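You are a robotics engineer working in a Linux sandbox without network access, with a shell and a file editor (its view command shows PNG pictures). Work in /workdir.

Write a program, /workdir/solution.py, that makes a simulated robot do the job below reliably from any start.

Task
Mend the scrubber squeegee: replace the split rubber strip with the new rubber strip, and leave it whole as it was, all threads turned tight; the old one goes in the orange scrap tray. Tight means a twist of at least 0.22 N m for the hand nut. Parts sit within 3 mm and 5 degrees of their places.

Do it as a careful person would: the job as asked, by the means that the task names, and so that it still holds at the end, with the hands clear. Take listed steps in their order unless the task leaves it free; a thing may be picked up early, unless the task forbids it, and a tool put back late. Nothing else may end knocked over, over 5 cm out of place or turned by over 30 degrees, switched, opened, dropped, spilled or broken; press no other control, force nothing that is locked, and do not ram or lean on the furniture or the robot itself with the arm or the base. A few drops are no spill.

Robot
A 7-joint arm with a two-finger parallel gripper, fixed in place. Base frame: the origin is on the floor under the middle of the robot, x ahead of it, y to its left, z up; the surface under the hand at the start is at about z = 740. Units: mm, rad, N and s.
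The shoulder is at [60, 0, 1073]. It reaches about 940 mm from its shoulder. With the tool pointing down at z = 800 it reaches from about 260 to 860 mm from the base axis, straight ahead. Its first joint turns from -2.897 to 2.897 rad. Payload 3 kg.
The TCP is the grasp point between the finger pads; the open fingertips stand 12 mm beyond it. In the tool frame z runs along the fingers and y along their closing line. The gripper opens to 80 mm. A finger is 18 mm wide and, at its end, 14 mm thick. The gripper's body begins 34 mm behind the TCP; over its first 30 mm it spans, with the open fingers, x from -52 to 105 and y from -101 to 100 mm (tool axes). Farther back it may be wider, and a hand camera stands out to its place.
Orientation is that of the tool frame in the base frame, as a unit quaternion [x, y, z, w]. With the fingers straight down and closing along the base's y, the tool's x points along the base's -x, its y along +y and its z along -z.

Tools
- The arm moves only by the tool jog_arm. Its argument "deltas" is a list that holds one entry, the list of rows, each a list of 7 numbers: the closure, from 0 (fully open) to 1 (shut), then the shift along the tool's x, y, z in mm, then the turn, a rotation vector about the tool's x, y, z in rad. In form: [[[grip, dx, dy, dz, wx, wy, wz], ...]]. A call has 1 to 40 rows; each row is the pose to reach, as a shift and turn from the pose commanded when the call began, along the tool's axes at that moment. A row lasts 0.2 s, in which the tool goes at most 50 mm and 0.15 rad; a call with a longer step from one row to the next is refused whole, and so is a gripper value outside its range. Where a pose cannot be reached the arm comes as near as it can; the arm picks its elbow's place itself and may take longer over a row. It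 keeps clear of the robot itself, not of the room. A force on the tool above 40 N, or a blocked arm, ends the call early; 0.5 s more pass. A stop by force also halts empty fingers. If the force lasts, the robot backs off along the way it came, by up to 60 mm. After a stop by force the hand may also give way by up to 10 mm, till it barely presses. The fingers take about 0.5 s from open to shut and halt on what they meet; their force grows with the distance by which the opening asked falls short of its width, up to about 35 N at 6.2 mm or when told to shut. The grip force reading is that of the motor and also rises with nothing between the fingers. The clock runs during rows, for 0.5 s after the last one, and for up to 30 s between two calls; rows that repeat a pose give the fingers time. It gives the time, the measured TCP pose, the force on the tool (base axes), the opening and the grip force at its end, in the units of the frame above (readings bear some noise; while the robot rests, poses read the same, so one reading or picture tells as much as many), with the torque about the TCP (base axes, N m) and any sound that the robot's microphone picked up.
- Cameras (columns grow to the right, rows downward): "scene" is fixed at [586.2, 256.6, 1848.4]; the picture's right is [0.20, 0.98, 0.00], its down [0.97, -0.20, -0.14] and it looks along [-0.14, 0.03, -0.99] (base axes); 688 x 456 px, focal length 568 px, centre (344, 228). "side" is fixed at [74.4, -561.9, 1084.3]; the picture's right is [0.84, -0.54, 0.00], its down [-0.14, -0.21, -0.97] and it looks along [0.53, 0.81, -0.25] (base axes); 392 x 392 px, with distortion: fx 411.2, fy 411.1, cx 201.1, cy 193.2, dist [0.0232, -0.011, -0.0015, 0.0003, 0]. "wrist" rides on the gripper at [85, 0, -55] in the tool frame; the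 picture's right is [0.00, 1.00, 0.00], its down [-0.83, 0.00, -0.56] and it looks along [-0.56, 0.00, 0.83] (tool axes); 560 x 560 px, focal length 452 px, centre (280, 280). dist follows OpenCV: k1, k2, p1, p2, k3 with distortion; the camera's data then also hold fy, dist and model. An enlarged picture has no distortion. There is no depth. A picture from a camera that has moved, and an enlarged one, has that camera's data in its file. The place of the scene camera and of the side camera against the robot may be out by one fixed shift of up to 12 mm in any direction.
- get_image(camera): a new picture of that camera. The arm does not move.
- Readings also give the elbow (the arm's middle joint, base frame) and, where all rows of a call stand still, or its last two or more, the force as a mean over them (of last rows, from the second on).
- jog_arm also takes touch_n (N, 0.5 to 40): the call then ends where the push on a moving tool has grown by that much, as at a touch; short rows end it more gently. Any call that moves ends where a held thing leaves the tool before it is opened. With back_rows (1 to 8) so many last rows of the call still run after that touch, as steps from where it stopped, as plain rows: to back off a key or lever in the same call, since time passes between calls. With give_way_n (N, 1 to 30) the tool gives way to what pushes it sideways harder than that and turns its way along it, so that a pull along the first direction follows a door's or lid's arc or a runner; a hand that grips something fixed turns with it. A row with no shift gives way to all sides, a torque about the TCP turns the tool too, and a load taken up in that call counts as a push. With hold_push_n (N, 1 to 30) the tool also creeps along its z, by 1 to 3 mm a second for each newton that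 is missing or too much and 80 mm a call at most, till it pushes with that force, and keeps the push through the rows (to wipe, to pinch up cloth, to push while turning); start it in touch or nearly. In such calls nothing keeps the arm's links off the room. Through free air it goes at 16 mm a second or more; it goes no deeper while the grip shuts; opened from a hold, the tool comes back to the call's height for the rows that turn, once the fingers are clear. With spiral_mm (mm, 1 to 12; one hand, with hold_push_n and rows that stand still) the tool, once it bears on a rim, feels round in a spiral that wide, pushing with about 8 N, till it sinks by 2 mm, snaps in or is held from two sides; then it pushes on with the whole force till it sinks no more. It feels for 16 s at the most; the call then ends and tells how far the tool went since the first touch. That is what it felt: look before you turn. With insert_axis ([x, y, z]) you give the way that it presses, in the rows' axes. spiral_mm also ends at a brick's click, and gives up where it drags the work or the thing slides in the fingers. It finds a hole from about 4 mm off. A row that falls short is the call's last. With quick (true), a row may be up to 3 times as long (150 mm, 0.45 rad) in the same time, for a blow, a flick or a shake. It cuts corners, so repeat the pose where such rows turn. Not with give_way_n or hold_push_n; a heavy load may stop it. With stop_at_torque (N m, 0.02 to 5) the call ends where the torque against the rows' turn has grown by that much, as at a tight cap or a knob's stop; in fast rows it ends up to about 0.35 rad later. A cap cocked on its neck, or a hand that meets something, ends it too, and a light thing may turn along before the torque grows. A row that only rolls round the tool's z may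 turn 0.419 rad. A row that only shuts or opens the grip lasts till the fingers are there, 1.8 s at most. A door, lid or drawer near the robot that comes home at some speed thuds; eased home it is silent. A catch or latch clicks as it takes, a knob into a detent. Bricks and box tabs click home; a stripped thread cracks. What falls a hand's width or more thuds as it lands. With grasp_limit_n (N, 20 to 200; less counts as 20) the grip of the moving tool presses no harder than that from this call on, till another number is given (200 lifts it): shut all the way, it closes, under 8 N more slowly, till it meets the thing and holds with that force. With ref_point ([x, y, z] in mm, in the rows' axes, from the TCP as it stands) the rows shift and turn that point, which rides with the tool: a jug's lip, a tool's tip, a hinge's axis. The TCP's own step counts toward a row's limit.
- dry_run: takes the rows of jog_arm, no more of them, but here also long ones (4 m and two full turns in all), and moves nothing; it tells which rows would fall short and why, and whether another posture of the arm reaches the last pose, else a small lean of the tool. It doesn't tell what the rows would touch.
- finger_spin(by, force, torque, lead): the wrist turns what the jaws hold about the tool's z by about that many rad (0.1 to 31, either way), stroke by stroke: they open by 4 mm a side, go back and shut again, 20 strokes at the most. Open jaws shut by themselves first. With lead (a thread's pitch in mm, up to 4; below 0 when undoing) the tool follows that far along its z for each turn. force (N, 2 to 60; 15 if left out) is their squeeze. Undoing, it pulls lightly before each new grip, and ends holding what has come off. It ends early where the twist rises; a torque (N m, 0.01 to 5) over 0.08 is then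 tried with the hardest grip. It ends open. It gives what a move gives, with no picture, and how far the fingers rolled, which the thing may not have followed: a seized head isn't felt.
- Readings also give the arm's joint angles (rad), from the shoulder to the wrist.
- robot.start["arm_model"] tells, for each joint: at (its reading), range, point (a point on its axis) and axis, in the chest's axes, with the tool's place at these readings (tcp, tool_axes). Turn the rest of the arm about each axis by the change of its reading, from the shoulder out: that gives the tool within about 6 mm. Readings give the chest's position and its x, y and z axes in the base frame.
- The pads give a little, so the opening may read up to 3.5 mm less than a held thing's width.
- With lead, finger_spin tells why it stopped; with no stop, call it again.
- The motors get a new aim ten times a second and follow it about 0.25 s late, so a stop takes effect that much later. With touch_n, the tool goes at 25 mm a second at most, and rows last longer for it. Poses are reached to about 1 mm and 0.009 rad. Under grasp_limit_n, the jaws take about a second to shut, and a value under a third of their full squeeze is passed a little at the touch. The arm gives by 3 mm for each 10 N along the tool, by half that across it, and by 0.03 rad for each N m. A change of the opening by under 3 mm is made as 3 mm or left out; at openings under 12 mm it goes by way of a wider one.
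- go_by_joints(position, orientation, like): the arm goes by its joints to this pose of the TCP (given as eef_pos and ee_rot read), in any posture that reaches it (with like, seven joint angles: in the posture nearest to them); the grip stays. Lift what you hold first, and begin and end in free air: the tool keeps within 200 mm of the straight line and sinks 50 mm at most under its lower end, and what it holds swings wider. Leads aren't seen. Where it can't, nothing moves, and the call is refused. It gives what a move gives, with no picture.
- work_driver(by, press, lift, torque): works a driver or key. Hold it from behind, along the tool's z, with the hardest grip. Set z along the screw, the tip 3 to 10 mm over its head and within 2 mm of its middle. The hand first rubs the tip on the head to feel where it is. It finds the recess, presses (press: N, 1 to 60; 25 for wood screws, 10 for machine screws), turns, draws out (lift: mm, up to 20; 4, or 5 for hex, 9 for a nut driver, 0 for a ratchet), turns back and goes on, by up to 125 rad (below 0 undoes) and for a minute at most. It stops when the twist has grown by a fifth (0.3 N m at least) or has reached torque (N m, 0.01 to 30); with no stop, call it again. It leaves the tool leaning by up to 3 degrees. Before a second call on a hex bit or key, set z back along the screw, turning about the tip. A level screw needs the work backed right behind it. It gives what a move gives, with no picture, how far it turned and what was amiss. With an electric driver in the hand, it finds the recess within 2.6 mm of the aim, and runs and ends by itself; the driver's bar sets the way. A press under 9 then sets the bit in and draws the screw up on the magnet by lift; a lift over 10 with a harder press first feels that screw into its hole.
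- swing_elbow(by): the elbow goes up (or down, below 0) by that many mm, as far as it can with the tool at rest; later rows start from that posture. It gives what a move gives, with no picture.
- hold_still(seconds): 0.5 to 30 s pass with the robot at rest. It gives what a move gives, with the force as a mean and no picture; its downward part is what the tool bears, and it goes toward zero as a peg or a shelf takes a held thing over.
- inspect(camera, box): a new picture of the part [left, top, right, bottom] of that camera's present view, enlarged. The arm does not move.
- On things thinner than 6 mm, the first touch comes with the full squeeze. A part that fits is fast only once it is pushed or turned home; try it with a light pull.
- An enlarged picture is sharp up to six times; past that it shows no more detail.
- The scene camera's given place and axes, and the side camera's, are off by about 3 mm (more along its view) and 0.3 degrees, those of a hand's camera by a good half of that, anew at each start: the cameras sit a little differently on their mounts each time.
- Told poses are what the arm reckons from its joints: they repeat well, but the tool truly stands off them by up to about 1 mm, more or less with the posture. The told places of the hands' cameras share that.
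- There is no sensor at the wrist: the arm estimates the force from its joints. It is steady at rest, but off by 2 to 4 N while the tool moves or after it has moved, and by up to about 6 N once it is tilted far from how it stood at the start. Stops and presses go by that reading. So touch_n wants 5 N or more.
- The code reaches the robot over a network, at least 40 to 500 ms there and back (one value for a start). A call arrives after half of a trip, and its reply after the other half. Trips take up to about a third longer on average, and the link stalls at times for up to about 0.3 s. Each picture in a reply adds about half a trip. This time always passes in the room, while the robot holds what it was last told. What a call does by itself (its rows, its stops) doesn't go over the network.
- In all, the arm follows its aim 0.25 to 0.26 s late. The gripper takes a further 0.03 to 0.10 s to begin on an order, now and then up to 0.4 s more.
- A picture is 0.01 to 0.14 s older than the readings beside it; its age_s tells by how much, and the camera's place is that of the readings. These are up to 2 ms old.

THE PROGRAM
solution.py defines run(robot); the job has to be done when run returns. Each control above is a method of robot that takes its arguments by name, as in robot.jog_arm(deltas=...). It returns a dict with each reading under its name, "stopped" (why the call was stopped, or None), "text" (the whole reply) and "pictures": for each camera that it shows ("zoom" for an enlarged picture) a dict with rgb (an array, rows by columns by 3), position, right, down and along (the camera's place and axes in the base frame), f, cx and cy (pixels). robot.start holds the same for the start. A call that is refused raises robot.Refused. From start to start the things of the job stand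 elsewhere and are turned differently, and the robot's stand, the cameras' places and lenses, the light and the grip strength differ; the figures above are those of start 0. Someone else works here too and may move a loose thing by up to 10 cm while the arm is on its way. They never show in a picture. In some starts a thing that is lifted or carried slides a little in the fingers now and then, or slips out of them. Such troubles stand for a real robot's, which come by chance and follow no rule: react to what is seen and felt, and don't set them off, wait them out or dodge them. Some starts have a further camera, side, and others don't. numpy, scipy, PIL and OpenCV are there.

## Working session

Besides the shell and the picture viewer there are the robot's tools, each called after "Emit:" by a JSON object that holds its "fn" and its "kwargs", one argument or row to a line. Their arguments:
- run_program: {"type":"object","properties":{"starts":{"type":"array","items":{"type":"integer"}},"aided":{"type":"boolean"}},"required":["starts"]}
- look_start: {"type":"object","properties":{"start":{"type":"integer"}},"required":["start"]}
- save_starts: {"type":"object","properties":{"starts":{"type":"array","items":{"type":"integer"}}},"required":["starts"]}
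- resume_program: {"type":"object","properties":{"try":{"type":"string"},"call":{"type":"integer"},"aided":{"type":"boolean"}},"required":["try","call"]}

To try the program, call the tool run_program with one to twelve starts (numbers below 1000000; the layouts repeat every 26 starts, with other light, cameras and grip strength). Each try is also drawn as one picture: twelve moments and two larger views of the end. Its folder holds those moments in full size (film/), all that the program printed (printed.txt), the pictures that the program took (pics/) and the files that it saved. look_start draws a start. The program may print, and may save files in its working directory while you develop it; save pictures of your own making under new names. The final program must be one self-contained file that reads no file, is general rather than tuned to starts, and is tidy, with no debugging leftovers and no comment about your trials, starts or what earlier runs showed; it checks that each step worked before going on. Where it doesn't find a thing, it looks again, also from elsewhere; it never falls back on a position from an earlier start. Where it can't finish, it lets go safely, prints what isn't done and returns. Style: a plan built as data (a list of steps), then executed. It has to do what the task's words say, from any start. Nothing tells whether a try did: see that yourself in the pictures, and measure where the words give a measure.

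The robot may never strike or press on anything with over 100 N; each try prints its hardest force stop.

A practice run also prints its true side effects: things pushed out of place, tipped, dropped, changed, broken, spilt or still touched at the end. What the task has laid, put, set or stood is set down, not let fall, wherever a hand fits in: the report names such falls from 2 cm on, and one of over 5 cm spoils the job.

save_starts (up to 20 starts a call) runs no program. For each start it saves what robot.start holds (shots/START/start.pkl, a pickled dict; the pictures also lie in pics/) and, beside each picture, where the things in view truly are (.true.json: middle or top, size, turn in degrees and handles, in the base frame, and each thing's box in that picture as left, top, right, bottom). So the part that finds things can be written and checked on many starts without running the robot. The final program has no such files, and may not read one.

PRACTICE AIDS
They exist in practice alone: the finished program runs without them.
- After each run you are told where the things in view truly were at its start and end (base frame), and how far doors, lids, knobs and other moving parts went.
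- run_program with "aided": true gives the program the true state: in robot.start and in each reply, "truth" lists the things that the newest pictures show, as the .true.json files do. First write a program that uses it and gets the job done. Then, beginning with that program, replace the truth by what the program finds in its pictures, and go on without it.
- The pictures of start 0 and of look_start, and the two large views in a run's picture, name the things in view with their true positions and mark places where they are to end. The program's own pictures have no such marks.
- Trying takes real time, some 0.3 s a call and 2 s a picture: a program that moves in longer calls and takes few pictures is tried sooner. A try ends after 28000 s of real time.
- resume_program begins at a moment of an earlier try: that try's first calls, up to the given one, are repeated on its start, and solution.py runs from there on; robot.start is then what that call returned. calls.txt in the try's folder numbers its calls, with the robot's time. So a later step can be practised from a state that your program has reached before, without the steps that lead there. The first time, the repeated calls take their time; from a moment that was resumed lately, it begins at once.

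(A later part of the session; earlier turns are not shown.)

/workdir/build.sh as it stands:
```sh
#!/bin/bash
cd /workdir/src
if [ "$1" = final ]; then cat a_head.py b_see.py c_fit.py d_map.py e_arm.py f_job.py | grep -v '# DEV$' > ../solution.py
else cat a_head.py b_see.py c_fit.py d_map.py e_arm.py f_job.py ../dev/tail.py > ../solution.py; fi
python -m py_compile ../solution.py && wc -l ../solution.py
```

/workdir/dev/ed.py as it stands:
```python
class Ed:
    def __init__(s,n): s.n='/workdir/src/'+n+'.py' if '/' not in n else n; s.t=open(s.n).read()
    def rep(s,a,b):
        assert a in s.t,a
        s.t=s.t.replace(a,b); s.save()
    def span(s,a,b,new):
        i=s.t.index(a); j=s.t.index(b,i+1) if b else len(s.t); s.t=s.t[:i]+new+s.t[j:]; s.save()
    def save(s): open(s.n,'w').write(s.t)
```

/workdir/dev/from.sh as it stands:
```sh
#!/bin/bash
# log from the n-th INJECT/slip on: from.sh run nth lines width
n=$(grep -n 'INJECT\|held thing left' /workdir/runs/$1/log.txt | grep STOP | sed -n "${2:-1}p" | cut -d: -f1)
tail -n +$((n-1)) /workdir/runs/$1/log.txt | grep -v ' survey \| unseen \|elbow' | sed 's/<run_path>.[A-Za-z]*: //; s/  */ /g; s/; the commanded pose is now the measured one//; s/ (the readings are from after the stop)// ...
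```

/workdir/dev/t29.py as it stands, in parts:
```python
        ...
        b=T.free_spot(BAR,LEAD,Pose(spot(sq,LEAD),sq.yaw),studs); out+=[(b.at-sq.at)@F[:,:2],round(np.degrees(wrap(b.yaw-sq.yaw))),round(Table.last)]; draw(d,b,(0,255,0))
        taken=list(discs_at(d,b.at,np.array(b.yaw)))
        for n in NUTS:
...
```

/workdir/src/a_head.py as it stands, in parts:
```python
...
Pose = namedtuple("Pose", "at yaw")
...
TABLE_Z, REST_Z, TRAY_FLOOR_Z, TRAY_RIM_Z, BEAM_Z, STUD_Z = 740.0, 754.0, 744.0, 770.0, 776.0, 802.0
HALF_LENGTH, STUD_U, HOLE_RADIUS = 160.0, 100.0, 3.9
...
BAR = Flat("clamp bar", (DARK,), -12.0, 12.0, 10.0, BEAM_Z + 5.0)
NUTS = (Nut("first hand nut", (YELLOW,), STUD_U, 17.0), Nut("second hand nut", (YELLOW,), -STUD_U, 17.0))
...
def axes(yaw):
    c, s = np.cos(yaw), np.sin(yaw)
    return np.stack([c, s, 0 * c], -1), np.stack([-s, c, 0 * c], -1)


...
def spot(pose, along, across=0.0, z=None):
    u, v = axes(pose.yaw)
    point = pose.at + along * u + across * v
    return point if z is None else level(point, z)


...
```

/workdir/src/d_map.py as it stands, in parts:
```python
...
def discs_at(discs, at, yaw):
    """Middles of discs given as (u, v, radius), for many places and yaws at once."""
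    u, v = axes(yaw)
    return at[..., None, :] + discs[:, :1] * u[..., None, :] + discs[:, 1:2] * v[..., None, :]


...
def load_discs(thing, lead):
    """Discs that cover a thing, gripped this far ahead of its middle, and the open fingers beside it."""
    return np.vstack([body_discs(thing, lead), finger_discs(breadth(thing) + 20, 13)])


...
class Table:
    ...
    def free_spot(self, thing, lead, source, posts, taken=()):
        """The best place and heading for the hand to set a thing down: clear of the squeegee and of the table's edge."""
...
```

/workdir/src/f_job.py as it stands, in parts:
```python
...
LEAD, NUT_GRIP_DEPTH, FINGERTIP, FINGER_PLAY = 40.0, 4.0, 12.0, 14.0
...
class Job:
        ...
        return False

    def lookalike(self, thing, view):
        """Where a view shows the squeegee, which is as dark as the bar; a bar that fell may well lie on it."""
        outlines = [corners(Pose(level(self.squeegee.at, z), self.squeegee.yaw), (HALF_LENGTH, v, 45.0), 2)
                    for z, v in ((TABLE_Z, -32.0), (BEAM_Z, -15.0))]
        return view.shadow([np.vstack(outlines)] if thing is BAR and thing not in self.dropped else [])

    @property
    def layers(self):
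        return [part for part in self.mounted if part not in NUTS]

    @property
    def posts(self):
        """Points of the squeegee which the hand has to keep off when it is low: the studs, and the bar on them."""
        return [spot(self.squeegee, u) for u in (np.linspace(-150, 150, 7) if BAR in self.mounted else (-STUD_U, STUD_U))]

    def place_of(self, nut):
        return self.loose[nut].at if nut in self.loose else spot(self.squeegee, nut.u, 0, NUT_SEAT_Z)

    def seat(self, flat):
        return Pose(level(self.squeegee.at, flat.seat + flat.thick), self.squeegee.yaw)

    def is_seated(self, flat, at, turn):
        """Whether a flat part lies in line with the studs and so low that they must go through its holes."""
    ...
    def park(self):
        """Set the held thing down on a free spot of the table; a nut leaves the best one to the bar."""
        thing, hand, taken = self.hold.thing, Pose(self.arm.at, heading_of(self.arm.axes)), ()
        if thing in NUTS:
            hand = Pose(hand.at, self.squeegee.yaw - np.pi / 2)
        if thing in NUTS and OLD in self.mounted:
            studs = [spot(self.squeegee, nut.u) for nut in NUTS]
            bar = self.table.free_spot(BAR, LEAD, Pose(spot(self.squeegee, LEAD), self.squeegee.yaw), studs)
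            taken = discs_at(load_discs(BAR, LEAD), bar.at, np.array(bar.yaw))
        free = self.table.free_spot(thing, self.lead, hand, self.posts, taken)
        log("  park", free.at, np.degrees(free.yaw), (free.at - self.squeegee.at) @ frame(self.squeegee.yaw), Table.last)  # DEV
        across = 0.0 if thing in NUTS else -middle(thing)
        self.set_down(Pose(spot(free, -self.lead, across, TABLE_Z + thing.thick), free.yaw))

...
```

```bash
cd /workdir/src; PYTHONPATH=../dev python - <<'E'
from ed import Ed
f=Ed('f_job')
f.rep('''            studs = [spot(self.squeegee, nut.u) for nut in NUTS]
            bar = self.table.free_spot(BAR, LEAD, Pose(spot(self.squeegee, LEAD), self.squeegee.yaw), studs)
            taken = discs_at(load_discs(BAR, LEAD), bar.at, np.array(bar.yaw))
''','''            bar = self.table.free_spot(BAR, LEAD, Pose(spot(self.squeegee, LEAD), self.squeegee.yaw), self.studs)
            taken = [*discs_at(load_discs(BAR, LEAD), bar.at, np.array(bar.yaw)), *(post - 70 * axes(self.squeegee.yaw)[1] for post in self.posts)]
''')
f.rep('''    @property
    def posts(self):
        """Points of the squeegee which the hand has to keep off when it is low: the studs, and the bar on them."""
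        return [spot(self.squeegee, u) for u in (np.linspace(-150, 150, 7) if BAR in self.mounted else (-STUD_U, STUD_U))]
''','''    @property
    def studs(self):
        return [spot(self.squeegee, u, 0, STUD_Z) for u in (-STUD_U, STUD_U)]

    @property
    def posts(self):
        """Points of the squeegee which the hand has to keep off when it is low: the studs, and the bar on them."""
        return [spot(self.squeegee, u) for u in np.linspace(-150, 150, 7)] if BAR in self.mounted else self.studs
''')
f.rep('a nut leaves the best one to the bar."""','a nut leaves room for the bar and before the squeegee."""')
t=Ed('/workdir/dev/t29.py'); t.rep('taken=list(discs_at(d,b.at,np.array(b.yaw)))','taken=list(discs_at(d,b.at,np.array(b.yaw)))+[q-70*F[:,1] for q in j.posts]')
E
cd ..; ./build.sh; python dev/t29.py | cut -c1-90
```

```text
1533 ../solution.py
0 (34, 0) [  36 -144] 0 145 [180 120] 210 [-228  -96] 160
1 (32, 27) [  36 -144] 0 145 [144 132] 197 [-216  -84] 182
2 (27, 28) [  36 -144] 0 145 [216 -84] 189 [ -96 -204] 204
3 (27, 29) [  36 -144] 0 145 [ 108 -204] 204 [ -36 -204] 270
4 (27, 30) [180 144] -10 241 [240  72] 168 [ -96 -132] 132
5 (32, 31) [ -36 -108] 0 365 [180 108] 203 [228  12] 451
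6 (27, 32) [ -36 -108] 0 598 [192 108] 175 [-228  -36] 306
7 (27, 33) [  36 -144] 0 145 [204 -84] 213 [-216  -84] 189
8 (32, 34) [-240  120] 70 403 [108 132] 159 [-108  144] 144
9 (27, 35) [  36 -132] 0 146 [228 -96] 160 [-216 -120] 223
10 (27, 36) [  36 -144] 0 145 [ 216 -108] 158 [252  72] 359
11 (27, 37) [ -36 -120] 0 190 [168 108] 187 [-228 -180] 246
12 (23, 12) [  36 -144] 0 146 [252 240] 284 [-216  -84] 185
13 (32, 117) [  36 -144] 0 145 [ 180 -192] 279 [-216  -84] 182
14 (23, 14) [  36 -144] 0 145 [ 108 -204] 204 [-204   96] 168
15 (26, 15) [  60 -132] 0 176 [ 60 132] 243 [-324 -168] 280
16 (24, 16) [  12 -132] 0 158 [228 -96] 163 [-228  -72] 245
17 (24, 17) [ -36 -108] 0 287 [ 96 144] 144 [  0 132] 189
18 (26, 18) [  36 -144] 0 145 [204 -84] 195 [-216  -96] 176
19 (26, 19) [  36 -144] 0 145 [ 216 -108] 158 [ -96 -204] 204
20 (26, 20) [-276   36] -80 430 [ 96 144] 144 [-96 144] 144
21 (26, 21) [  36 -132] 0 139 [228 -96] 160 [-204 -180] 208
22 (32, 100) [  36 -132] 0 139 [ 108 -192] 192 [ -96 -192] 192
23 (26, 23) [  36 -132] 0 155 [180 108] 234 [-216  -72] 203
25 (32, 129) [-24 -96] 0 270 [240 -72] 248 [-264   60] 175
```

Emit:
{"fn": "run_program", "kwargs": {
  "starts": [26,27,31,34,100,105,117,129],
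  "aided": true
}}

```text
start 26: the program ran to its end; ended at 947 s after 612 calls; force stops 0; side effects: none; picture: runs/035_start26/film.png
truly, at the start (base frame, mm): scrubber squeegee middle [533.0, 233.0, 771.0], turned -86.0 degrees; new rubber strip middle [486.0, 626.0, 756.0], turned -177.0 degrees; clamp bar middle [519.0, 232.0, 786.0], turned -86.0 degrees; hand nut middle [512.0, 332.0, 799.0], turned -86.0 degrees; hand nut middle [526.0, 133.0, 799.0], turned -86.0 degrees; split rubber strip middle [511.0, 232.0, 778.0], turned -86.0 degrees; orange scrap tray top [524.0, -58.0, 744.0], turned -96.0 degrees; strip rest middle [486.0, 626.0, 747.0], turned -177.0 degrees
truly, at the end (base frame, mm): scrubber squeegee middle [531.0, 231.0, 771.0], turned -89.0 degrees; new rubber strip middle [510.0, 230.0, 778.0], turned -89.0 degrees; clamp bar middle [517.0, 231.0, 786.0], turned -89.0 degrees; hand nut middle [515.0, 331.0, 799.0], turned -123.0 degrees; hand nut middle [519.0, 131.0, 799.0], turned 100.0 degrees; split rubber strip middle [526.0, -58.0, 746.0], turned 173.0 degrees; orange scrap tray top [524.0, -58.0, 744.0], turned -96.0 degrees
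lay the new strip on the studs: the part slipped out of the fingers
lay the clamp bar on the studs: the part slipped out of the fingers
lay the clamp bar on the studs: the part slipped out of the fingers
lay the clamp bar on the studs: the part slipped out of the fingers
The squeegee is mended.

start 27: the program ran to its end; ended at 1285 s after 716 calls; force stops 0; side effects: none; picture: runs/035_start27/film.png
truly, at the start (base frame, mm): scrubber squeegee middle [461.0, -295.0, 771.0], turned -132.0 degrees; new rubber strip middle [658.0, -55.0, 756.0], turned 138.0 degrees; clamp bar middle [451.0, -286.0, 786.0], turned -132.0 degrees; hand nut middle [518.0, -211.0, 799.0], turned -132.0 degrees; hand nut middle [384.0, -360.0, 799.0], turned -132.0 degrees; split rubber strip middle [445.0, -281.0, 778.0], turned -132.0 degrees; orange scrap tray top [237.0, -491.0, 744.0], turned -136.0 degrees; squeegee leaflet middle [711.0, -432.0, 873.0], turned -126.0 degrees; scrap tray middle [237.0, -491.0, 755.0], turned -136.0 degrees; strip rest middle [658.0, -55.0, 747.0], turned 138.0 degrees
truly, at the end (base frame, mm): scrubber squeegee middle [457.0, -296.0, 771.0], turned -133.0 degrees; new rubber strip middle [442.0, -282.0, 778.0], turned -133.0 degrees; clamp bar middle [446.0, -287.0, 786.0], turned -133.0 degrees; hand nut middle [515.0, -213.0, 799.0], turned 138.0 degrees; hand nut middle [379.0, -360.0, 799.0], turned 31.0 degrees; split rubber strip middle [237.0, -490.0, 746.0], turned 134.0 degrees; orange scrap tray top [237.0, -491.0, 744.0], turned -136.0 degrees; scrap tray middle [237.0, -491.0, 755.0], turned -136.0 degrees
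take off the clamp bar: the part slipped out of the fingers
lay the clamp bar on the studs: the edges of the clamp bar are not where they should be
lay the clamp bar on the studs: the part slipped out of the fingers
lay the clamp bar on the studs: the part slipped out of the fingers
lay the clamp bar on the studs: the part slipped out of the fingers
lay the clamp bar on the studs: the part slipped out of the fingers
The squeegee is mended.

start 31: the program ran to its end; ended at 952 s after 640 calls; force stops 0; side effects: none; picture: runs/035_start31/film.png
truly, at the start (base frame, mm): scrubber squeegee middle [163.0, 515.0, 771.0], turned -58.0 degrees; new rubber strip middle [-11.0, 771.0, 756.0], turned -148.0 degrees; clamp bar middle [151.0, 507.0, 786.0], turned -58.0 degrees; hand nut middle [99.0, 593.0, 799.0], turned -58.0 degrees; hand nut middle [204.0, 422.0, 799.0], turned -58.0 degrees; split rubber strip middle [145.0, 504.0, 778.0], turned -58.0 degrees; orange scrap tray top [425.0, 305.0, 744.0], turned -46.0 degrees; scrap tray middle [425.0, 305.0, 755.0], turned -46.0 degrees; squeegee leaflet middle [352.0, 670.0, 873.0], turned -48.0 degrees
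truly, at the end (base frame, mm): scrubber squeegee middle [161.0, 516.0, 771.0], turned -59.0 degrees; new rubber strip middle [141.0, 504.0, 778.0], turned -59.0 degrees; clamp bar middle [148.0, 509.0, 786.0], turned -59.0 degrees; hand nut middle [96.0, 594.0, 799.0], turned 115.0 degrees; hand nut middle [201.0, 423.0, 799.0], turned 151.0 degrees; split rubber strip middle [427.0, 307.0, 746.0], turned -137.0 degrees; orange scrap tray top [425.0, 305.0, 744.0], turned -46.0 degrees; scrap tray middle [425.0, 305.0, 755.0], turned -46.0 degrees
put the split strip in the scrap tray: the part slipped out of the fingers
lay the clamp bar on the studs: the part slipped out of the fingers
lay the clamp bar on the studs: the part slipped out of the fingers
screw the first hand nut on tight: the part slipped out of the fingers
The squeegee is mended.

start 34: the program ran to its end; ended at 641 s after 319 calls; force stops 1, the hardest at 40 N; side effects: split strip is still touched; picture: runs/035_start34/film.png
truly, at the start (base frame, mm): scrubber squeegee middle [366.0, -167.0, 771.0], turned -138.0 degrees; new rubber strip middle [685.0, 70.0, 756.0], turned 136.0 degrees; clamp bar middle [356.0, -157.0, 786.0], turned -138.0 degrees; hand nut middle [430.0, -90.0, 799.0], turned -138.0 degrees; hand nut middle [282.0, -225.0, 799.0], turned -138.0 degrees; split rubber strip middle [351.0, -152.0, 778.0], turned -138.0 degrees; orange scrap tray top [234.0, -413.0, 744.0], turned -128.0 degrees
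truly, at the end (base frame, mm): scrubber squeegee middle [368.0, -166.0, 771.0], turned -138.0 degrees; new rubber strip middle [685.0, 70.0, 756.0], turned 136.0 degrees; clamp bar middle [523.0, -72.0, 745.0], turned -93.0 degrees; hand nut middle [548.0, -182.0, 748.0], turned 65.0 degrees; hand nut middle [329.0, -311.0, 748.0], turned 25.0 degrees; split rubber strip middle [383.0, -341.0, 847.0], turned -163.0 degrees; orange scrap tray top [235.0, -403.0, 744.0], turned -130.0 degrees; scrap tray middle [235.0, -403.0, 755.0], turned -130.0 degrees; squeegee leaflet middle [672.0, -351.0, 873.0], turned -154.0 degrees
take off the first hand nut: stopped in row 1: the force on the tool passed its limit at 40 N (the readings are from after the stop); the commanded pose is now the measured one
take off the clamp bar: the part slipped out of the fingers
put the split strip in the scrap tray: the part slipped out of the fingers
put the split strip in the scrap tray: the fingers shut to 21.6 mm, which is not the part's width
put the split strip in the scrap tray: the split strip is not where it was
put the split strip in the scrap tray: the split strip is not where it was
put the split strip in the scrap tray: the split strip is not where it was
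put the split strip in the scrap tray: the split strip is not where it was
put the split strip in the scrap tray: the split strip is not where it was
put the split strip in the scrap tray: the split strip is not where it was
put the split strip in the scrap tray: the split strip is not where it was
put the split strip in the scrap tray: the split strip is not where it was
Not done: put the split strip in the scrap tray; lay the new strip on the studs; lay the clamp bar on the studs; screw the first hand nut on tight; screw the second hand nut on tight; stand clear

start 100: the program ran to its end; ended at 600 s after 313 calls; force stops 0; side effects: split strip is still touched; picture: runs/035_start100/film.png
truly, at the start (base frame, mm): scrubber squeegee middle [751.0, -217.0, 771.0], turned -128.0 degrees; new rubber strip middle [929.0, 37.0, 756.0], turned 142.0 degrees; clamp bar middle [740.0, -208.0, 786.0], turned -128.0 degrees; hand nut middle [801.0, -129.0, 799.0], turned -128.0 degrees; hand nut middle [679.0, -288.0, 799.0], turned -128.0 degrees; split rubber strip middle [734.0, -204.0, 778.0], turned -128.0 degrees; orange scrap tray top [445.0, -352.0, 744.0], turned -149.0 degrees
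truly, at the end (base frame, mm): scrubber squeegee middle [750.0, -217.0, 771.0], turned -128.0 degrees; new rubber strip middle [929.0, 37.0, 756.0], turned 142.0 degrees; clamp bar middle [653.0, -124.0, 745.0], turned -127.0 degrees; hand nut middle [656.0, -23.0, 748.0], turned -105.0 degrees; hand nut middle [522.0, -177.0, 748.0], turned 113.0 degrees; split rubber strip middle [441.0, -260.0, 920.0], turned 147.0 degrees; orange scrap tray top [451.0, -342.0, 744.0], turned -150.0 degrees; scrap tray middle [451.0, -342.0, 755.0], turned -150.0 degrees
put the split strip in the scrap tray: the part slipped out of the fingers
put the split strip in the scrap tray: the part slipped out of the fingers
put the split strip in the scrap tray: the fingers shut to 26.9 mm, which is not the part's width
put the split strip in the scrap tray: the split strip is not where it was
put the split strip in the scrap tray: the split strip is not where it was
put the split strip in the scrap tray: the split strip is not where it was
put the split strip in the scrap tray: the split strip is not where it was
put the split strip in the scrap tray: the split strip is not where it was
put the split strip in the scrap tray: the split strip is not where it was
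put the split strip in the scrap tray: the split strip is not where it was
Not done: put the split strip in the scrap tray; lay the new strip on the studs; lay the clamp bar on the studs; screw the first hand nut on tight; screw the second hand nut on tight; stand clear

start 105: the program ran to its end; ended at 1082 s after 602 calls; force stops 6, the hardest at 40 N; side effects: none; picture: runs/035_start105/film.png
truly, at the start (base frame, mm): scrubber squeegee middle [461.0, -295.0, 771.0], turned -132.0 degrees; new rubber strip middle [658.0, -56.0, 756.0], turned 138.0 degrees; clamp bar middle [451.0, -286.0, 786.0], turned -132.0 degrees; hand nut middle [518.0, -212.0, 799.0], turned -132.0 degrees; hand nut middle [384.0, -360.0, 799.0], turned -132.0 degrees; split rubber strip middle [445.0, -281.0, 778.0], turned -132.0 degrees; orange scrap tray top [237.0, -491.0, 744.0], turned -136.0 degrees; scrap tray middle [237.0, -491.0, 755.0], turned -136.0 degrees
truly, at the end (base frame, mm): scrubber squeegee middle [520.0, -233.0, 771.0], turned -131.0 degrees; new rubber strip middle [634.0, -366.0, 769.0], turned -129.0 degrees; clamp bar middle [356.0, -197.0, 745.0], turned -132.0 degrees; hand nut middle [662.0, -183.0, 748.0], turned -111.0 degrees; hand nut middle [445.0, -491.0, 748.0], turned -45.0 degrees; split rubber strip middle [238.0, -491.0, 746.0], turned 135.0 degrees; orange scrap tray top [237.0, -491.0, 744.0], turned -136.0 degrees; squeegee leaflet middle [838.0, -141.0, 780.0], turned 135.0 degrees; strip rest middle [698.0, 0.0, 747.0], turned 136.0 degrees; scrap tray middle [237.0, -491.0, 755.0], turned -136.0 degrees
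lay the new strip on the studs: the part slipped out of the fingers
lay the new strip on the studs: the part slipped out of the fingers
lay the new strip on the studs: the studs are not where they should be
lay the new strip on the studs: the new strip has tipped in the fingers
lay the new strip on the studs: the new strip does not go over the studs
lay the new strip on the studs: the part slipped out of the fingers
lay the new strip on the studs: the fingers came down on something
lay the new strip on the studs: the edges of the new strip are not where they should be
lay the new strip on the studs: the edges of the new strip are not where they should be
lay the new strip on the studs: the edges of the new strip are not where they should be
Not done: lay the new strip on the studs; lay the clamp bar on the studs; screw the first hand nut on tight; screw the second hand nut on tight; stand clear

start 117: the program ran to its end; ended at 705 s after 435 calls; force stops 1, the hardest at 40 N; side effects: none; picture: runs/035_start117/film.png
truly, at the start (base frame, mm): scrubber squeegee middle [342.0, 543.0, 771.0], turned -41.0 degrees; new rubber strip middle [100.0, 737.0, 756.0], turned -131.0 degrees; clamp bar middle [333.0, 532.0, 786.0], turned -41.0 degrees; hand nut middle [258.0, 598.0, 799.0], turned -41.0 degrees; hand nut middle [408.0, 467.0, 799.0], turned -41.0 degrees; split rubber strip middle [328.0, 527.0, 778.0], turned -41.0 degrees; orange scrap tray top [548.0, 334.0, 744.0], turned -36.0 degrees; scrap tray middle [548.0, 334.0, 755.0], turned -36.0 degrees
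truly, at the end (base frame, mm): scrubber squeegee middle [357.0, 529.0, 771.0], turned -41.0 degrees; new rubber strip middle [307.0, 440.0, 745.0], turned -57.0 degrees; clamp bar middle [222.0, 431.0, 745.0], turned -43.0 degrees; hand nut middle [115.0, 611.0, 748.0], turned 131.0 degrees; hand nut middle [342.0, 268.0, 748.0], turned -153.0 degrees; split rubber strip middle [546.0, 335.0, 746.0], turned -125.0 degrees; orange scrap tray top [548.0, 335.0, 744.0], turned -36.0 degrees; scrap tray middle [548.0, 335.0, 755.0], turned -36.0 degrees; squeegee leaflet middle [461.0, 712.0, 873.0], turned -45.0 degrees; strip rest middle [101.0, 736.0, 747.0], turned -131.0 degrees
lay the new strip on the studs: the part slipped out of the fingers
lay the new strip on the studs: the fingers came down on something
lay the new strip on the studs: the part slipped out of the fingers
lay the new strip on the studs: there is no free spot on the table
lay the new strip on the studs: the fingers came down on something
lay the new strip on the studs: there is no free spot on the table
lay the new strip on the studs: the fingers came down on something
lay the new strip on the studs: there is no free spot on the table
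lay the new strip on the studs: the fingers came down on something
lay the new strip on the studs: there is no free spot on the table
Not done: lay the new strip on the studs; lay the clamp bar on the studs; screw the first hand nut on tight; screw the second hand nut on tight; stand clear

start 129: the program ran to its end; ended at 477 s after 280 calls; force stops 0; side effects: split strip is still touched; picture: runs/035_start129/film.png
truly, at the start (base frame, mm): scrubber squeegee middle [210.0, 487.0, 771.0], turned -52.0 degrees; new rubber strip middle [-12.0, 819.0, 756.0], turned -144.0 degrees; clamp bar middle [199.0, 479.0, 786.0], turned -52.0 degrees; hand nut middle [137.0, 557.0, 799.0], turned -52.0 degrees; hand nut middle [261.0, 400.0, 799.0], turned -52.0 degrees; split rubber strip middle [193.0, 474.0, 778.0], turned -52.0 degrees; orange scrap tray top [496.0, 343.0, 744.0], turned -48.0 degrees
truly, at the end (base frame, mm): scrubber squeegee middle [208.0, 484.0, 771.0], turned -52.0 degrees; new rubber strip middle [-12.0, 819.0, 756.0], turned -144.0 degrees; clamp bar middle [70.0, 466.0, 745.0], turned -52.0 degrees; hand nut middle [85.0, 723.0, 748.0], turned -30.0 degrees; hand nut middle [290.0, 243.0, 748.0], turned -30.0 degrees; split rubber strip middle [442.0, 111.0, 872.0], turned -101.0 degrees; orange scrap tray top [496.0, 344.0, 744.0], turned -48.0 degrees; scrap tray middle [496.0, 344.0, 755.0], turned -48.0 degrees
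take off the clamp bar: the part slipped out of the fingers
put the split strip in the scrap tray: the part slipped out of the fingers
put the split strip in the scrap tray: the fingers shut to 28.9 mm, which is not the part's width
put the split strip in the scrap tray: the split strip is not where it was
put the split strip in the scrap tray: the split strip is not where it was
put the split strip in the scrap tray: the split strip is not where it was
put the split strip in the scrap tray: the split strip is not where it was
put the split strip in the scrap tray: the split strip is not where it was
put the split strip in the scrap tray: the split strip is not where it was
put the split strip in the scrap tray: the split strip is not where it was
put the split strip in the scrap tray: the split strip is not where it was
Not done: put the split strip in the scrap tray; lay the new strip on the studs; lay the clamp bar on the studs; screw the first hand nut on tight; screw the second hand nut on tight; stand clear
```

```bash
cd /workdir; dev/from.sh 035_start129 2 20 150; echo; dev/from.sh 035_start34 2 18 150;  echo; dev/from.sh 035_start100 2 16 150
```

```text
[204 p42] held split strip [-41.66 -7.53 -0.71] [-0.12 0.12 -0.32]
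[207 p42] STOP INJECT [373.8 234. 840.5] [ 2.5 -1.4 0.1]
[207 p42] T in hand split rubber strip [-1.28 13.24 68.5 0. ]
[207 p42] TROUBLE the part slipped out of the fingers < scrap_old_strip carry_to_tray travel go jog
[208 p42] T split rubber strip [ 364. 243. 772. -118. 0.]
[216 p44] near split strip [351.89 209.68 745. ] -117.65 0.69
[216 p44] rough [353.02 209.09 772.86] [-117.98 0.17] [71 77 71 84]
[218 p45] flat [353.47 208.85 773.74] [-118.01 -0.17] [55 58 56 59]
[218 p45] drag costs [ 1269. 4664. 4225. 2657. 1678. 2122. 3850. 4178. 2835. 11268. 20002.]
[218 p45] grip cost 41.65
[222 p45] TROUBLE the fingers shut to 28.9 mm, which is not the part's width < scrap_old_strip pick_flat shut
[224 p45] T split rubber strip [ 364. 243. 791. -118. 7.]
[225 p45] T split rubber strip [ 361. 238. 854. -118. 31.]
[226 p45] T split rubber strip [ 382. 259. 996. -109. 43.]
[227 p45] T split rubber strip [ 403. 229. 997. -114. 42.]
[229 p46] T split rubber strip [ 433. 95. 996. -108. 43.]
[230 p46] T split rubber strip [ 449. 96. 870. -107. 43.]
[231 p47] near split strip [448.92 99.25 773.74] -92.11 0.17
[231 p47] drag costs [ 458. 2703. 1579. 668. 1488. 2897. 5515. 2185. 2148. 6761. 13322.]
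[231 p47] TROUBLE the split strip is not where it was < scrap_old_strip pick_flat find_free find_flat find_near

[195 p41] held split strip [-38.67 -7.57 -0.93] [ 0.31 -0.18 -0.26]
[198 p41] STOP INJECT [ 184.9 -305.3 839.8] [ 1.7 0.2 -0.6]
[198 p41] T in hand split rubber strip [-52.8 34.17 65.89 16. ]
[198 p41] TROUBLE the part slipped out of the fingers < scrap_old_strip carry_to_tray travel go jog
[199 p41] T split rubber strip [ 246. -290. 774. 167. 16.]
[207 p43] near split strip [ 231.71 -290.69 745. ] 167.45 0.69
[207 p43] rough [ 231.04 -293.7 775.2 ] [166.67 3.48] [71 76 77 79]
[209 p44] flat [ 230.92 -294.23 769.89] [166.68 3.52] [57 60 60 60]
[209 p44] drag costs [ 813. 10469. 5370. 2285. 1240. 2537. 3200. 1094. 1400. 9457. 18474.]
[209 p44] grip cost 62.11
[213 p44] T orange scrap tray [ 235. -403. 744. -130. 0.]
[213 p44] T scrap tray [ 235. -403. 755. -130. 0.]
[213 p44] TROUBLE the fingers shut to 21.6 mm, which is not the part's width < scrap_old_strip pick_flat shut
[214 p44] T split rubber strip [ 245. -290. 775. 166. 14.]
[215 p44] T hand nut [ 363. -329. 749. -51. 0.]
[215 p44] T split rubber strip [ 245. -289. 786. 165. 11.]
[216 p44] T hand nut [ 331. -320. 748. -45. 0.]
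[216 p44] T split rubber strip [ 240. -288. 846. 167. 37.]

[202 p40] held split strip [-37.45 -7.8 -1.97] [-0.43 0.34 0.02]
[205 p40] STOP INJECT [ 448.3 -260.2 839.5] [0.4 1.6 0.7]
[205 p40] T in hand split rubber strip [-56.07 18.07 64.97 4. ]
[205 p40] TROUBLE the part slipped out of the fingers < scrap_old_strip carry_to_tray travel go jog
[206 p40] T split rubber strip [ 505. -278. 775. 154. 4.]
[214 p42] near split strip [ 502.77 -286.57 745. ] 153.78 0.83
[214 p42] rough [ 503.03 -286.04 775.05] [153.94 -1.01] [68 72 72 72]
[216 p43] flat [ 500.2 -285.18 775.11] [153.96 -1.02] [54 57 57 57]
[216 p43] drag costs [-120. 4324. 3370. 1458. 582. 1515. 1799. 2736. 2182. 3230. 7306.]
[216 p43] grip cost 0.00
[220 p43] T orange scrap tray [ 451. -342. 744. -150. 0.]
[220 p43] T scrap tray [ 451. -342. 755. -150. 0.]
[220 p43] TROUBLE the fingers shut to 26.9 mm, which is not the part's width < scrap_old_strip pick_flat shut
[222 p43] T split rubber strip [ 505. -277. 798. 154. 7.]
[223 p43] T split rubber strip [ 504. -276. 887. 154. 20.]
[224 p43] T split rubber strip [ 395. -179. 1047. -169. 20.]
```

```bash
cd /workdir; dev/from.sh 035_start105 1 75 150
```

```text
[211 p43] held new strip [-39.46 -7.67 -1.13] [-0.03 0.03 0.05]
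[215 p44] STOP INJECT [ 468.6 -189.9 829.8] [ 0.4 2.3 -0.2]
[215 p44] T in hand new rubber strip [-75.89 2.55 85.07 1. ]
[215 p44] TROUBLE the part slipped out of the fingers < lay_on find_studs travel go jog
[216 p44] T new rubber strip [ 517. -131. 745. -131. 1.]
[224 p46] near new strip [ 522.62 -136.9 745. ] -131.28 0.99
[224 p46] rough [ 522.77 -137.03 746.32] [-131.31 -1.09] [81 81 78 81]
[226 p47] flat [ 522.67 -137.35 747.13] [-131.27 -0.82] [73 74 74 74]
[226 p47] drag costs [ 80. 300. 170. 166. 3414. 13680. 31890. 30. 146. 341. 598.]
[231 p47] T new rubber strip [ 561. -84. 745. -132. 1.]
[231 p47] T strip rest [705. -11. 747. 137. 0.]
[236 p48] near new strip [573.05 -84.41 747.13] -132.30 0.99
[236 p48] rough [573.15 -84.5 746.8 ] [-132.46 -0.77] [102 102 102 102]
[238 p49] flat [567. -90.72 746.92] [-132.39 -0.68] [73 73 73 73]
[238 p49] drag costs [ -120. 80. 10. 6. 2156. 7496. 18109. 30. 18. 178. 230.]
[240 p50] near new strip [566.94 -89.32 745. ] -132.04 0.99
[243 p51] flat [567.16 -90.73 746.8 ] [-132.38 -0.81] [53 53 53 53]
[243 p51] drag costs [ -120. 80. 10. 6. 2156. 7496. 18109. 30. 18. 178. 230.]
[243 p51] grip cost 0.00
[248 p51] STOP stopped in row 14: the held thing left the tool [ 534.8 -115.4 779.5] [ 0.1 1.4 -0.8]
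[248 p51] T in hand new rubber strip [-40.05 -0.22 34.5 1. ]
[248 p51] TROUBLE the part slipped out of the fingers < lay_on pick_flat take feel go jog
[257 p53] near new strip [567.23 -92.25 745. ] -132.38 0.99
[257 p53] rough [567.6 -92.58 747.29] [-132.39 -1.17] [88 88 88 88]
[259 p54] flat [567.5 -92.45 746.64] [-132.4 -0.84] [72 72 73 73]
[259 p54] drag costs [ 0. 16. 10. 6. 2274. 8941. 16355. 30. 18. 199. 251.]
[261 p55] near new strip [566.76 -91.78 745. ] -132.06 0.98
[264 p56] flat [567.49 -92.13 746.77] [-132.36 -0.72] [53 53 53 53]
[264 p56] drag costs [ 0. 16. 10. 6. 2418. 9613. 16951. 30. 18. 199. 251.]
[264 p56] grip cost 120.00
[269 p56] T in hand new rubber strip [-20.68 0.05 8.08 1. ]
[270 p57] held new strip [-20.39 -7.65 6.82] [-0.15 -0.62 -0.02]
[270 p57] park [ 412.51 -690.92 755. ] -172.35 [324. 240. 15.] 2154.75
[273 p57] T in hand new rubber strip [-20.2 1.28 4.54 12. ]
[273 p57] T squeegee leaflet [ 701. -431. 873. -119. 0.]
[275 p58] held new strip [-19.92 -7.54 2.87] [ -0. -12.18 -1.25]
[276 p58] T in hand new rubber strip [-20.27 0.9 3.62 3. ]
[277 p58] set down short 3.70
[279 p58] T new rubber strip [ 433. -686. 742. -172. 0.]
[288 p60] near new strip [ 433.5 -694.68 745. ] -172.01 0.98
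[291 p61] flat [ 434.22 -695.18 744.19] [-172.06 0.18] [54 54 53 54]
[291 p61] drag costs [-115. 1574. 191. 6. 402. 1357. 3318. 3336. 1424. 3720. 9208.]
[291 p61] grip cost 0.00
[296 p61] T in hand new rubber strip [-41.35 0.78 10.42 0. ]
[297 p62] held new strip [-40.79 -7.5 8.89] [-0.22 0.19 -0.24]
[299 p62] T squeegee leaflet [ 599. -171. 808. -168. 118.]
[300 p62] T squeegee leaflet [ 701. -183. 793. 178. 120.]
[300 p62] T strip rest [698. 0. 747. 136. 0.]
[302 p63] T squeegee leaflet [ 695. -195. 794. -178. 119.]
[304 p64] T squeegee leaflet [ 711. -188. 792. 180. 120.]
[311 p68] TROUBLE the studs are not where they should be < lay_on find_studs
[314 p68] T in hand new rubber strip [-41.43 0.76 12.64 1. ]
[316 p69] held new strip [-40.91 -7.71 10.84] [-0.31 1.5 0.05]
[318 p69] set down short -0.94
[334 p74] near new strip [ 433.23 -695.32 745. ] -172.06 0.97
[337 p75] flat [ 433.57 -695.91 744.33] [-172.24 0.14] [55 55 53 55]
[337 p75] drag costs [ -57. 1626. 211. 6. 468. 1602. 3509. 1621. 222. 3726. 9990.]
[337 p75] grip cost 0.00
[342 p75] T in hand new rubber strip [-40.68 0.61 10.31 0. ]
[343 p76] held new strip [-40.26 -7.44 9.29] [-0.05 0.18 -0.28]
[345 p76] T squeegee leaflet [ 720. -109. 784. 154. 120.]
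[346 p76] T squeegee leaflet [ 774. -146. 780. 150. 120.]
[349 p78] studs [[ 518.14 -214.4 802. ] [ 384.79 -363. 802. ]] 199.65
[350 p78] T squeegee leaflet [ 787. -148. 780. 148. 120.]
[351 p79] held new strip [-40.34 -7.69 8.53] [ 0.11 -0.42 -0.08]
[351 p79] miss 1.24 [[ 1.09 -0.6 22.44] [ 0.9 -0.42 20.12]] -0.07
[352 p79] T in hand new rubber strip [-40.21 0.36 8.51 4. ]
[352 p79] T squeegee leaflet [ 787. -147. 778. 147. 124.]
[353 p80] held new strip [-40.09 -7.72 6.33] [ 0.16 -3.49 -0.05]
[353 p80] miss 1.65 [[ 0.6 -1.54 9.68] [ 0.81 -1.15 -3.41]] -0.03
[354 p80] T in hand new rubber strip [-39.96 0.32 6.13 3. ]
[355 p81] held new strip [-39.73 -7.79 4.39] [ 0.41 -6.41 0.03]
[355 p81] TROUBLE the new strip has tipped in the fingers < lay_on line_up
[356 p81] T squeegee leaflet [ 788. -148. 780. 147. 120.]
[358 p81] T in hand new rubber strip [-40.27 0.05 6.03 0. ]
```

```bash
cd /workdir; dev/from.sh 035_start117 1 50 150
```

```text
[218 p45] studs [[256.75 595.99 802. ] [407.7 464.57 802. ]] 200.14
[219 p45] STOP INJECT [356.1 479.9 831.1] [-0.9 0. 0.2]
[219 p45] T in hand new rubber strip [-23.93 19.85 86.1 6. ]
[219 p45] TROUBLE the part slipped out of the fingers < lay_on line_up travel go jog
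[220 p45] T new rubber strip [325. 480. 745. -42. 6.]
[228 p47] near new strip [329.84 486.42 745. ] -42.71 0.98
[228 p47] rough [329.69 486.25 746.91] [-42.7 -0.7] [86 86 86 86]
[230 p48] flat [330.06 486.04 747.41] [-42.64 -0.3 ] [72 72 72 72]
[230 p48] drag costs [ 480. 516. 126. 606. 9730. 26091. 39969. 517. 731. 379. 92.]
[235 p48] STOP stopped in row 19: the force on the tool passed its limit at 40 N [385.6 427.6 767.1] [-0.9 0.1 0.6]
[235 p48] T scrubber squeegee [357. 529. 771. -41. 0.]
[235 p48] T new rubber strip [339. 468. 745. -42. 6.]
[240 p49] near new strip [353.02 466.35 745. ] -43.10 0.91
[240 p49] rough [352.57 465.86 747.12] [-42.65 -0.41] [50 51 50 51]
[242 p50] flat [344.01 473.85 747.26] [-42.59 -0.3 ] [72 72 72 72]
[242 p50] drag costs [ 380. 376. 126. 506. 8940. 24507. 37730. 958. 935. 841. 938.]
[247 p50] T new rubber strip [334. 463. 745. -45. 4.]
[252 p51] near new strip [339.59 468.44 745. ] -45.11 0.98
[252 p51] rough [339.51 468.36 748.17] [-44.94 -0.3 ] [86 86 87 87]
[254 p52] flat [339.39 468.08 747.39] [-44.91 -0.39] [72 72 72 72]
[254 p52] drag costs [ 380. 376. 110. 470. 8154. 25244. 47907. 939. 682. 997. 1807.]
[259 p52] T new rubber strip [319. 450. 745. -52. 4.]
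[264 p53] near new strip [324.82 453.21 745. ] -52.12 0.99
[264 p53] rough [325.1 453.44 746.33] [-52.04 -0.5 ] [85 85 88 88]
[266 p54] flat [325.27 453.8 747.28] [-52.04 -0.51] [72 72 72 72]
[268 p55] near new strip [325.27 453.8 745. ] -52.04 0.98
[271 p56] flat [325.08 453.87 747.02] [-52.05 -0.53] [52 52 52 52]
[271 p56] drag costs [ -86. 2348. 407. 170. 3240. 12134. 30774. 2544. 963. 795. 1347.]
[271 p56] grip cost 34.00
[274 p56] TROUBLE the fingers came down on something < lay_on pick_flat lower_onto
[281 p58] near new strip [325.08 453.87 745. ] -52.05 0.99
[284 p59] flat [325.19 453.81 747.25] [-52.03 -0.55] [52 52 52 52]
[284 p59] drag costs [ 34. 2327. 387. 170. 3496. 12190. 30670. 1696. 929. 795. 1410.]
[284 p59] grip cost 154.00
[289 p59] STOP stopped in row 5: the held thing left the tool [374.8 379.4 762.7] [-1.1 -0.7 0.4]
[289 p59] T in hand new rubber strip [-90.41 2.97 17.76 2. ]
[289 p59] TROUBLE the part slipped out of the fingers < lay_on pick_flat take feel go jog
[290 p59] T new rubber strip [317. 449. 745. -53. 2.]
[298 p61] near new strip [323.13 452.49 745. ] -53.52 0.99
[298 p61] rough [323.13 452.49 746.73] [-53.44 -0.36] [86 86 86 86]
[300 p62] flat [322.94 452.87 747.3 ] [-53.44 -0.51] [72 72 72 72]
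[300 p62] drag costs [ 1100. 2916. 412. 170. 3646. 12198. 27197. 2112. 1095. 754. 811.]
[305 p62] T new rubber strip [306. 442. 745. -58. 2.]
[305 p62] T clamp bar [222. 431. 745. -43. 0.]
[310 p63] near new strip [312.41 445.41 745. ] -58.48 0.99
[310 p63] rough [312.64 445.55 746.3 ] [-58.45 -0.39] [84 86 88 88]
[312 p64] flat [312.83 445.46 747.23] [-58.47 -0.4 ] [71 73 72 72]
[312 p64] drag costs [ 24. 5981. 3310. 902. 1395. 7057. 17705. 2808. 966. 205. 1231.]
[314 p65] near new strip [312.83 445.46 745. ] -58.47 0.98
[317 p66] flat [312.91 445.42 747.19] [-58.48 -0.51] [51 53 53 53]
```

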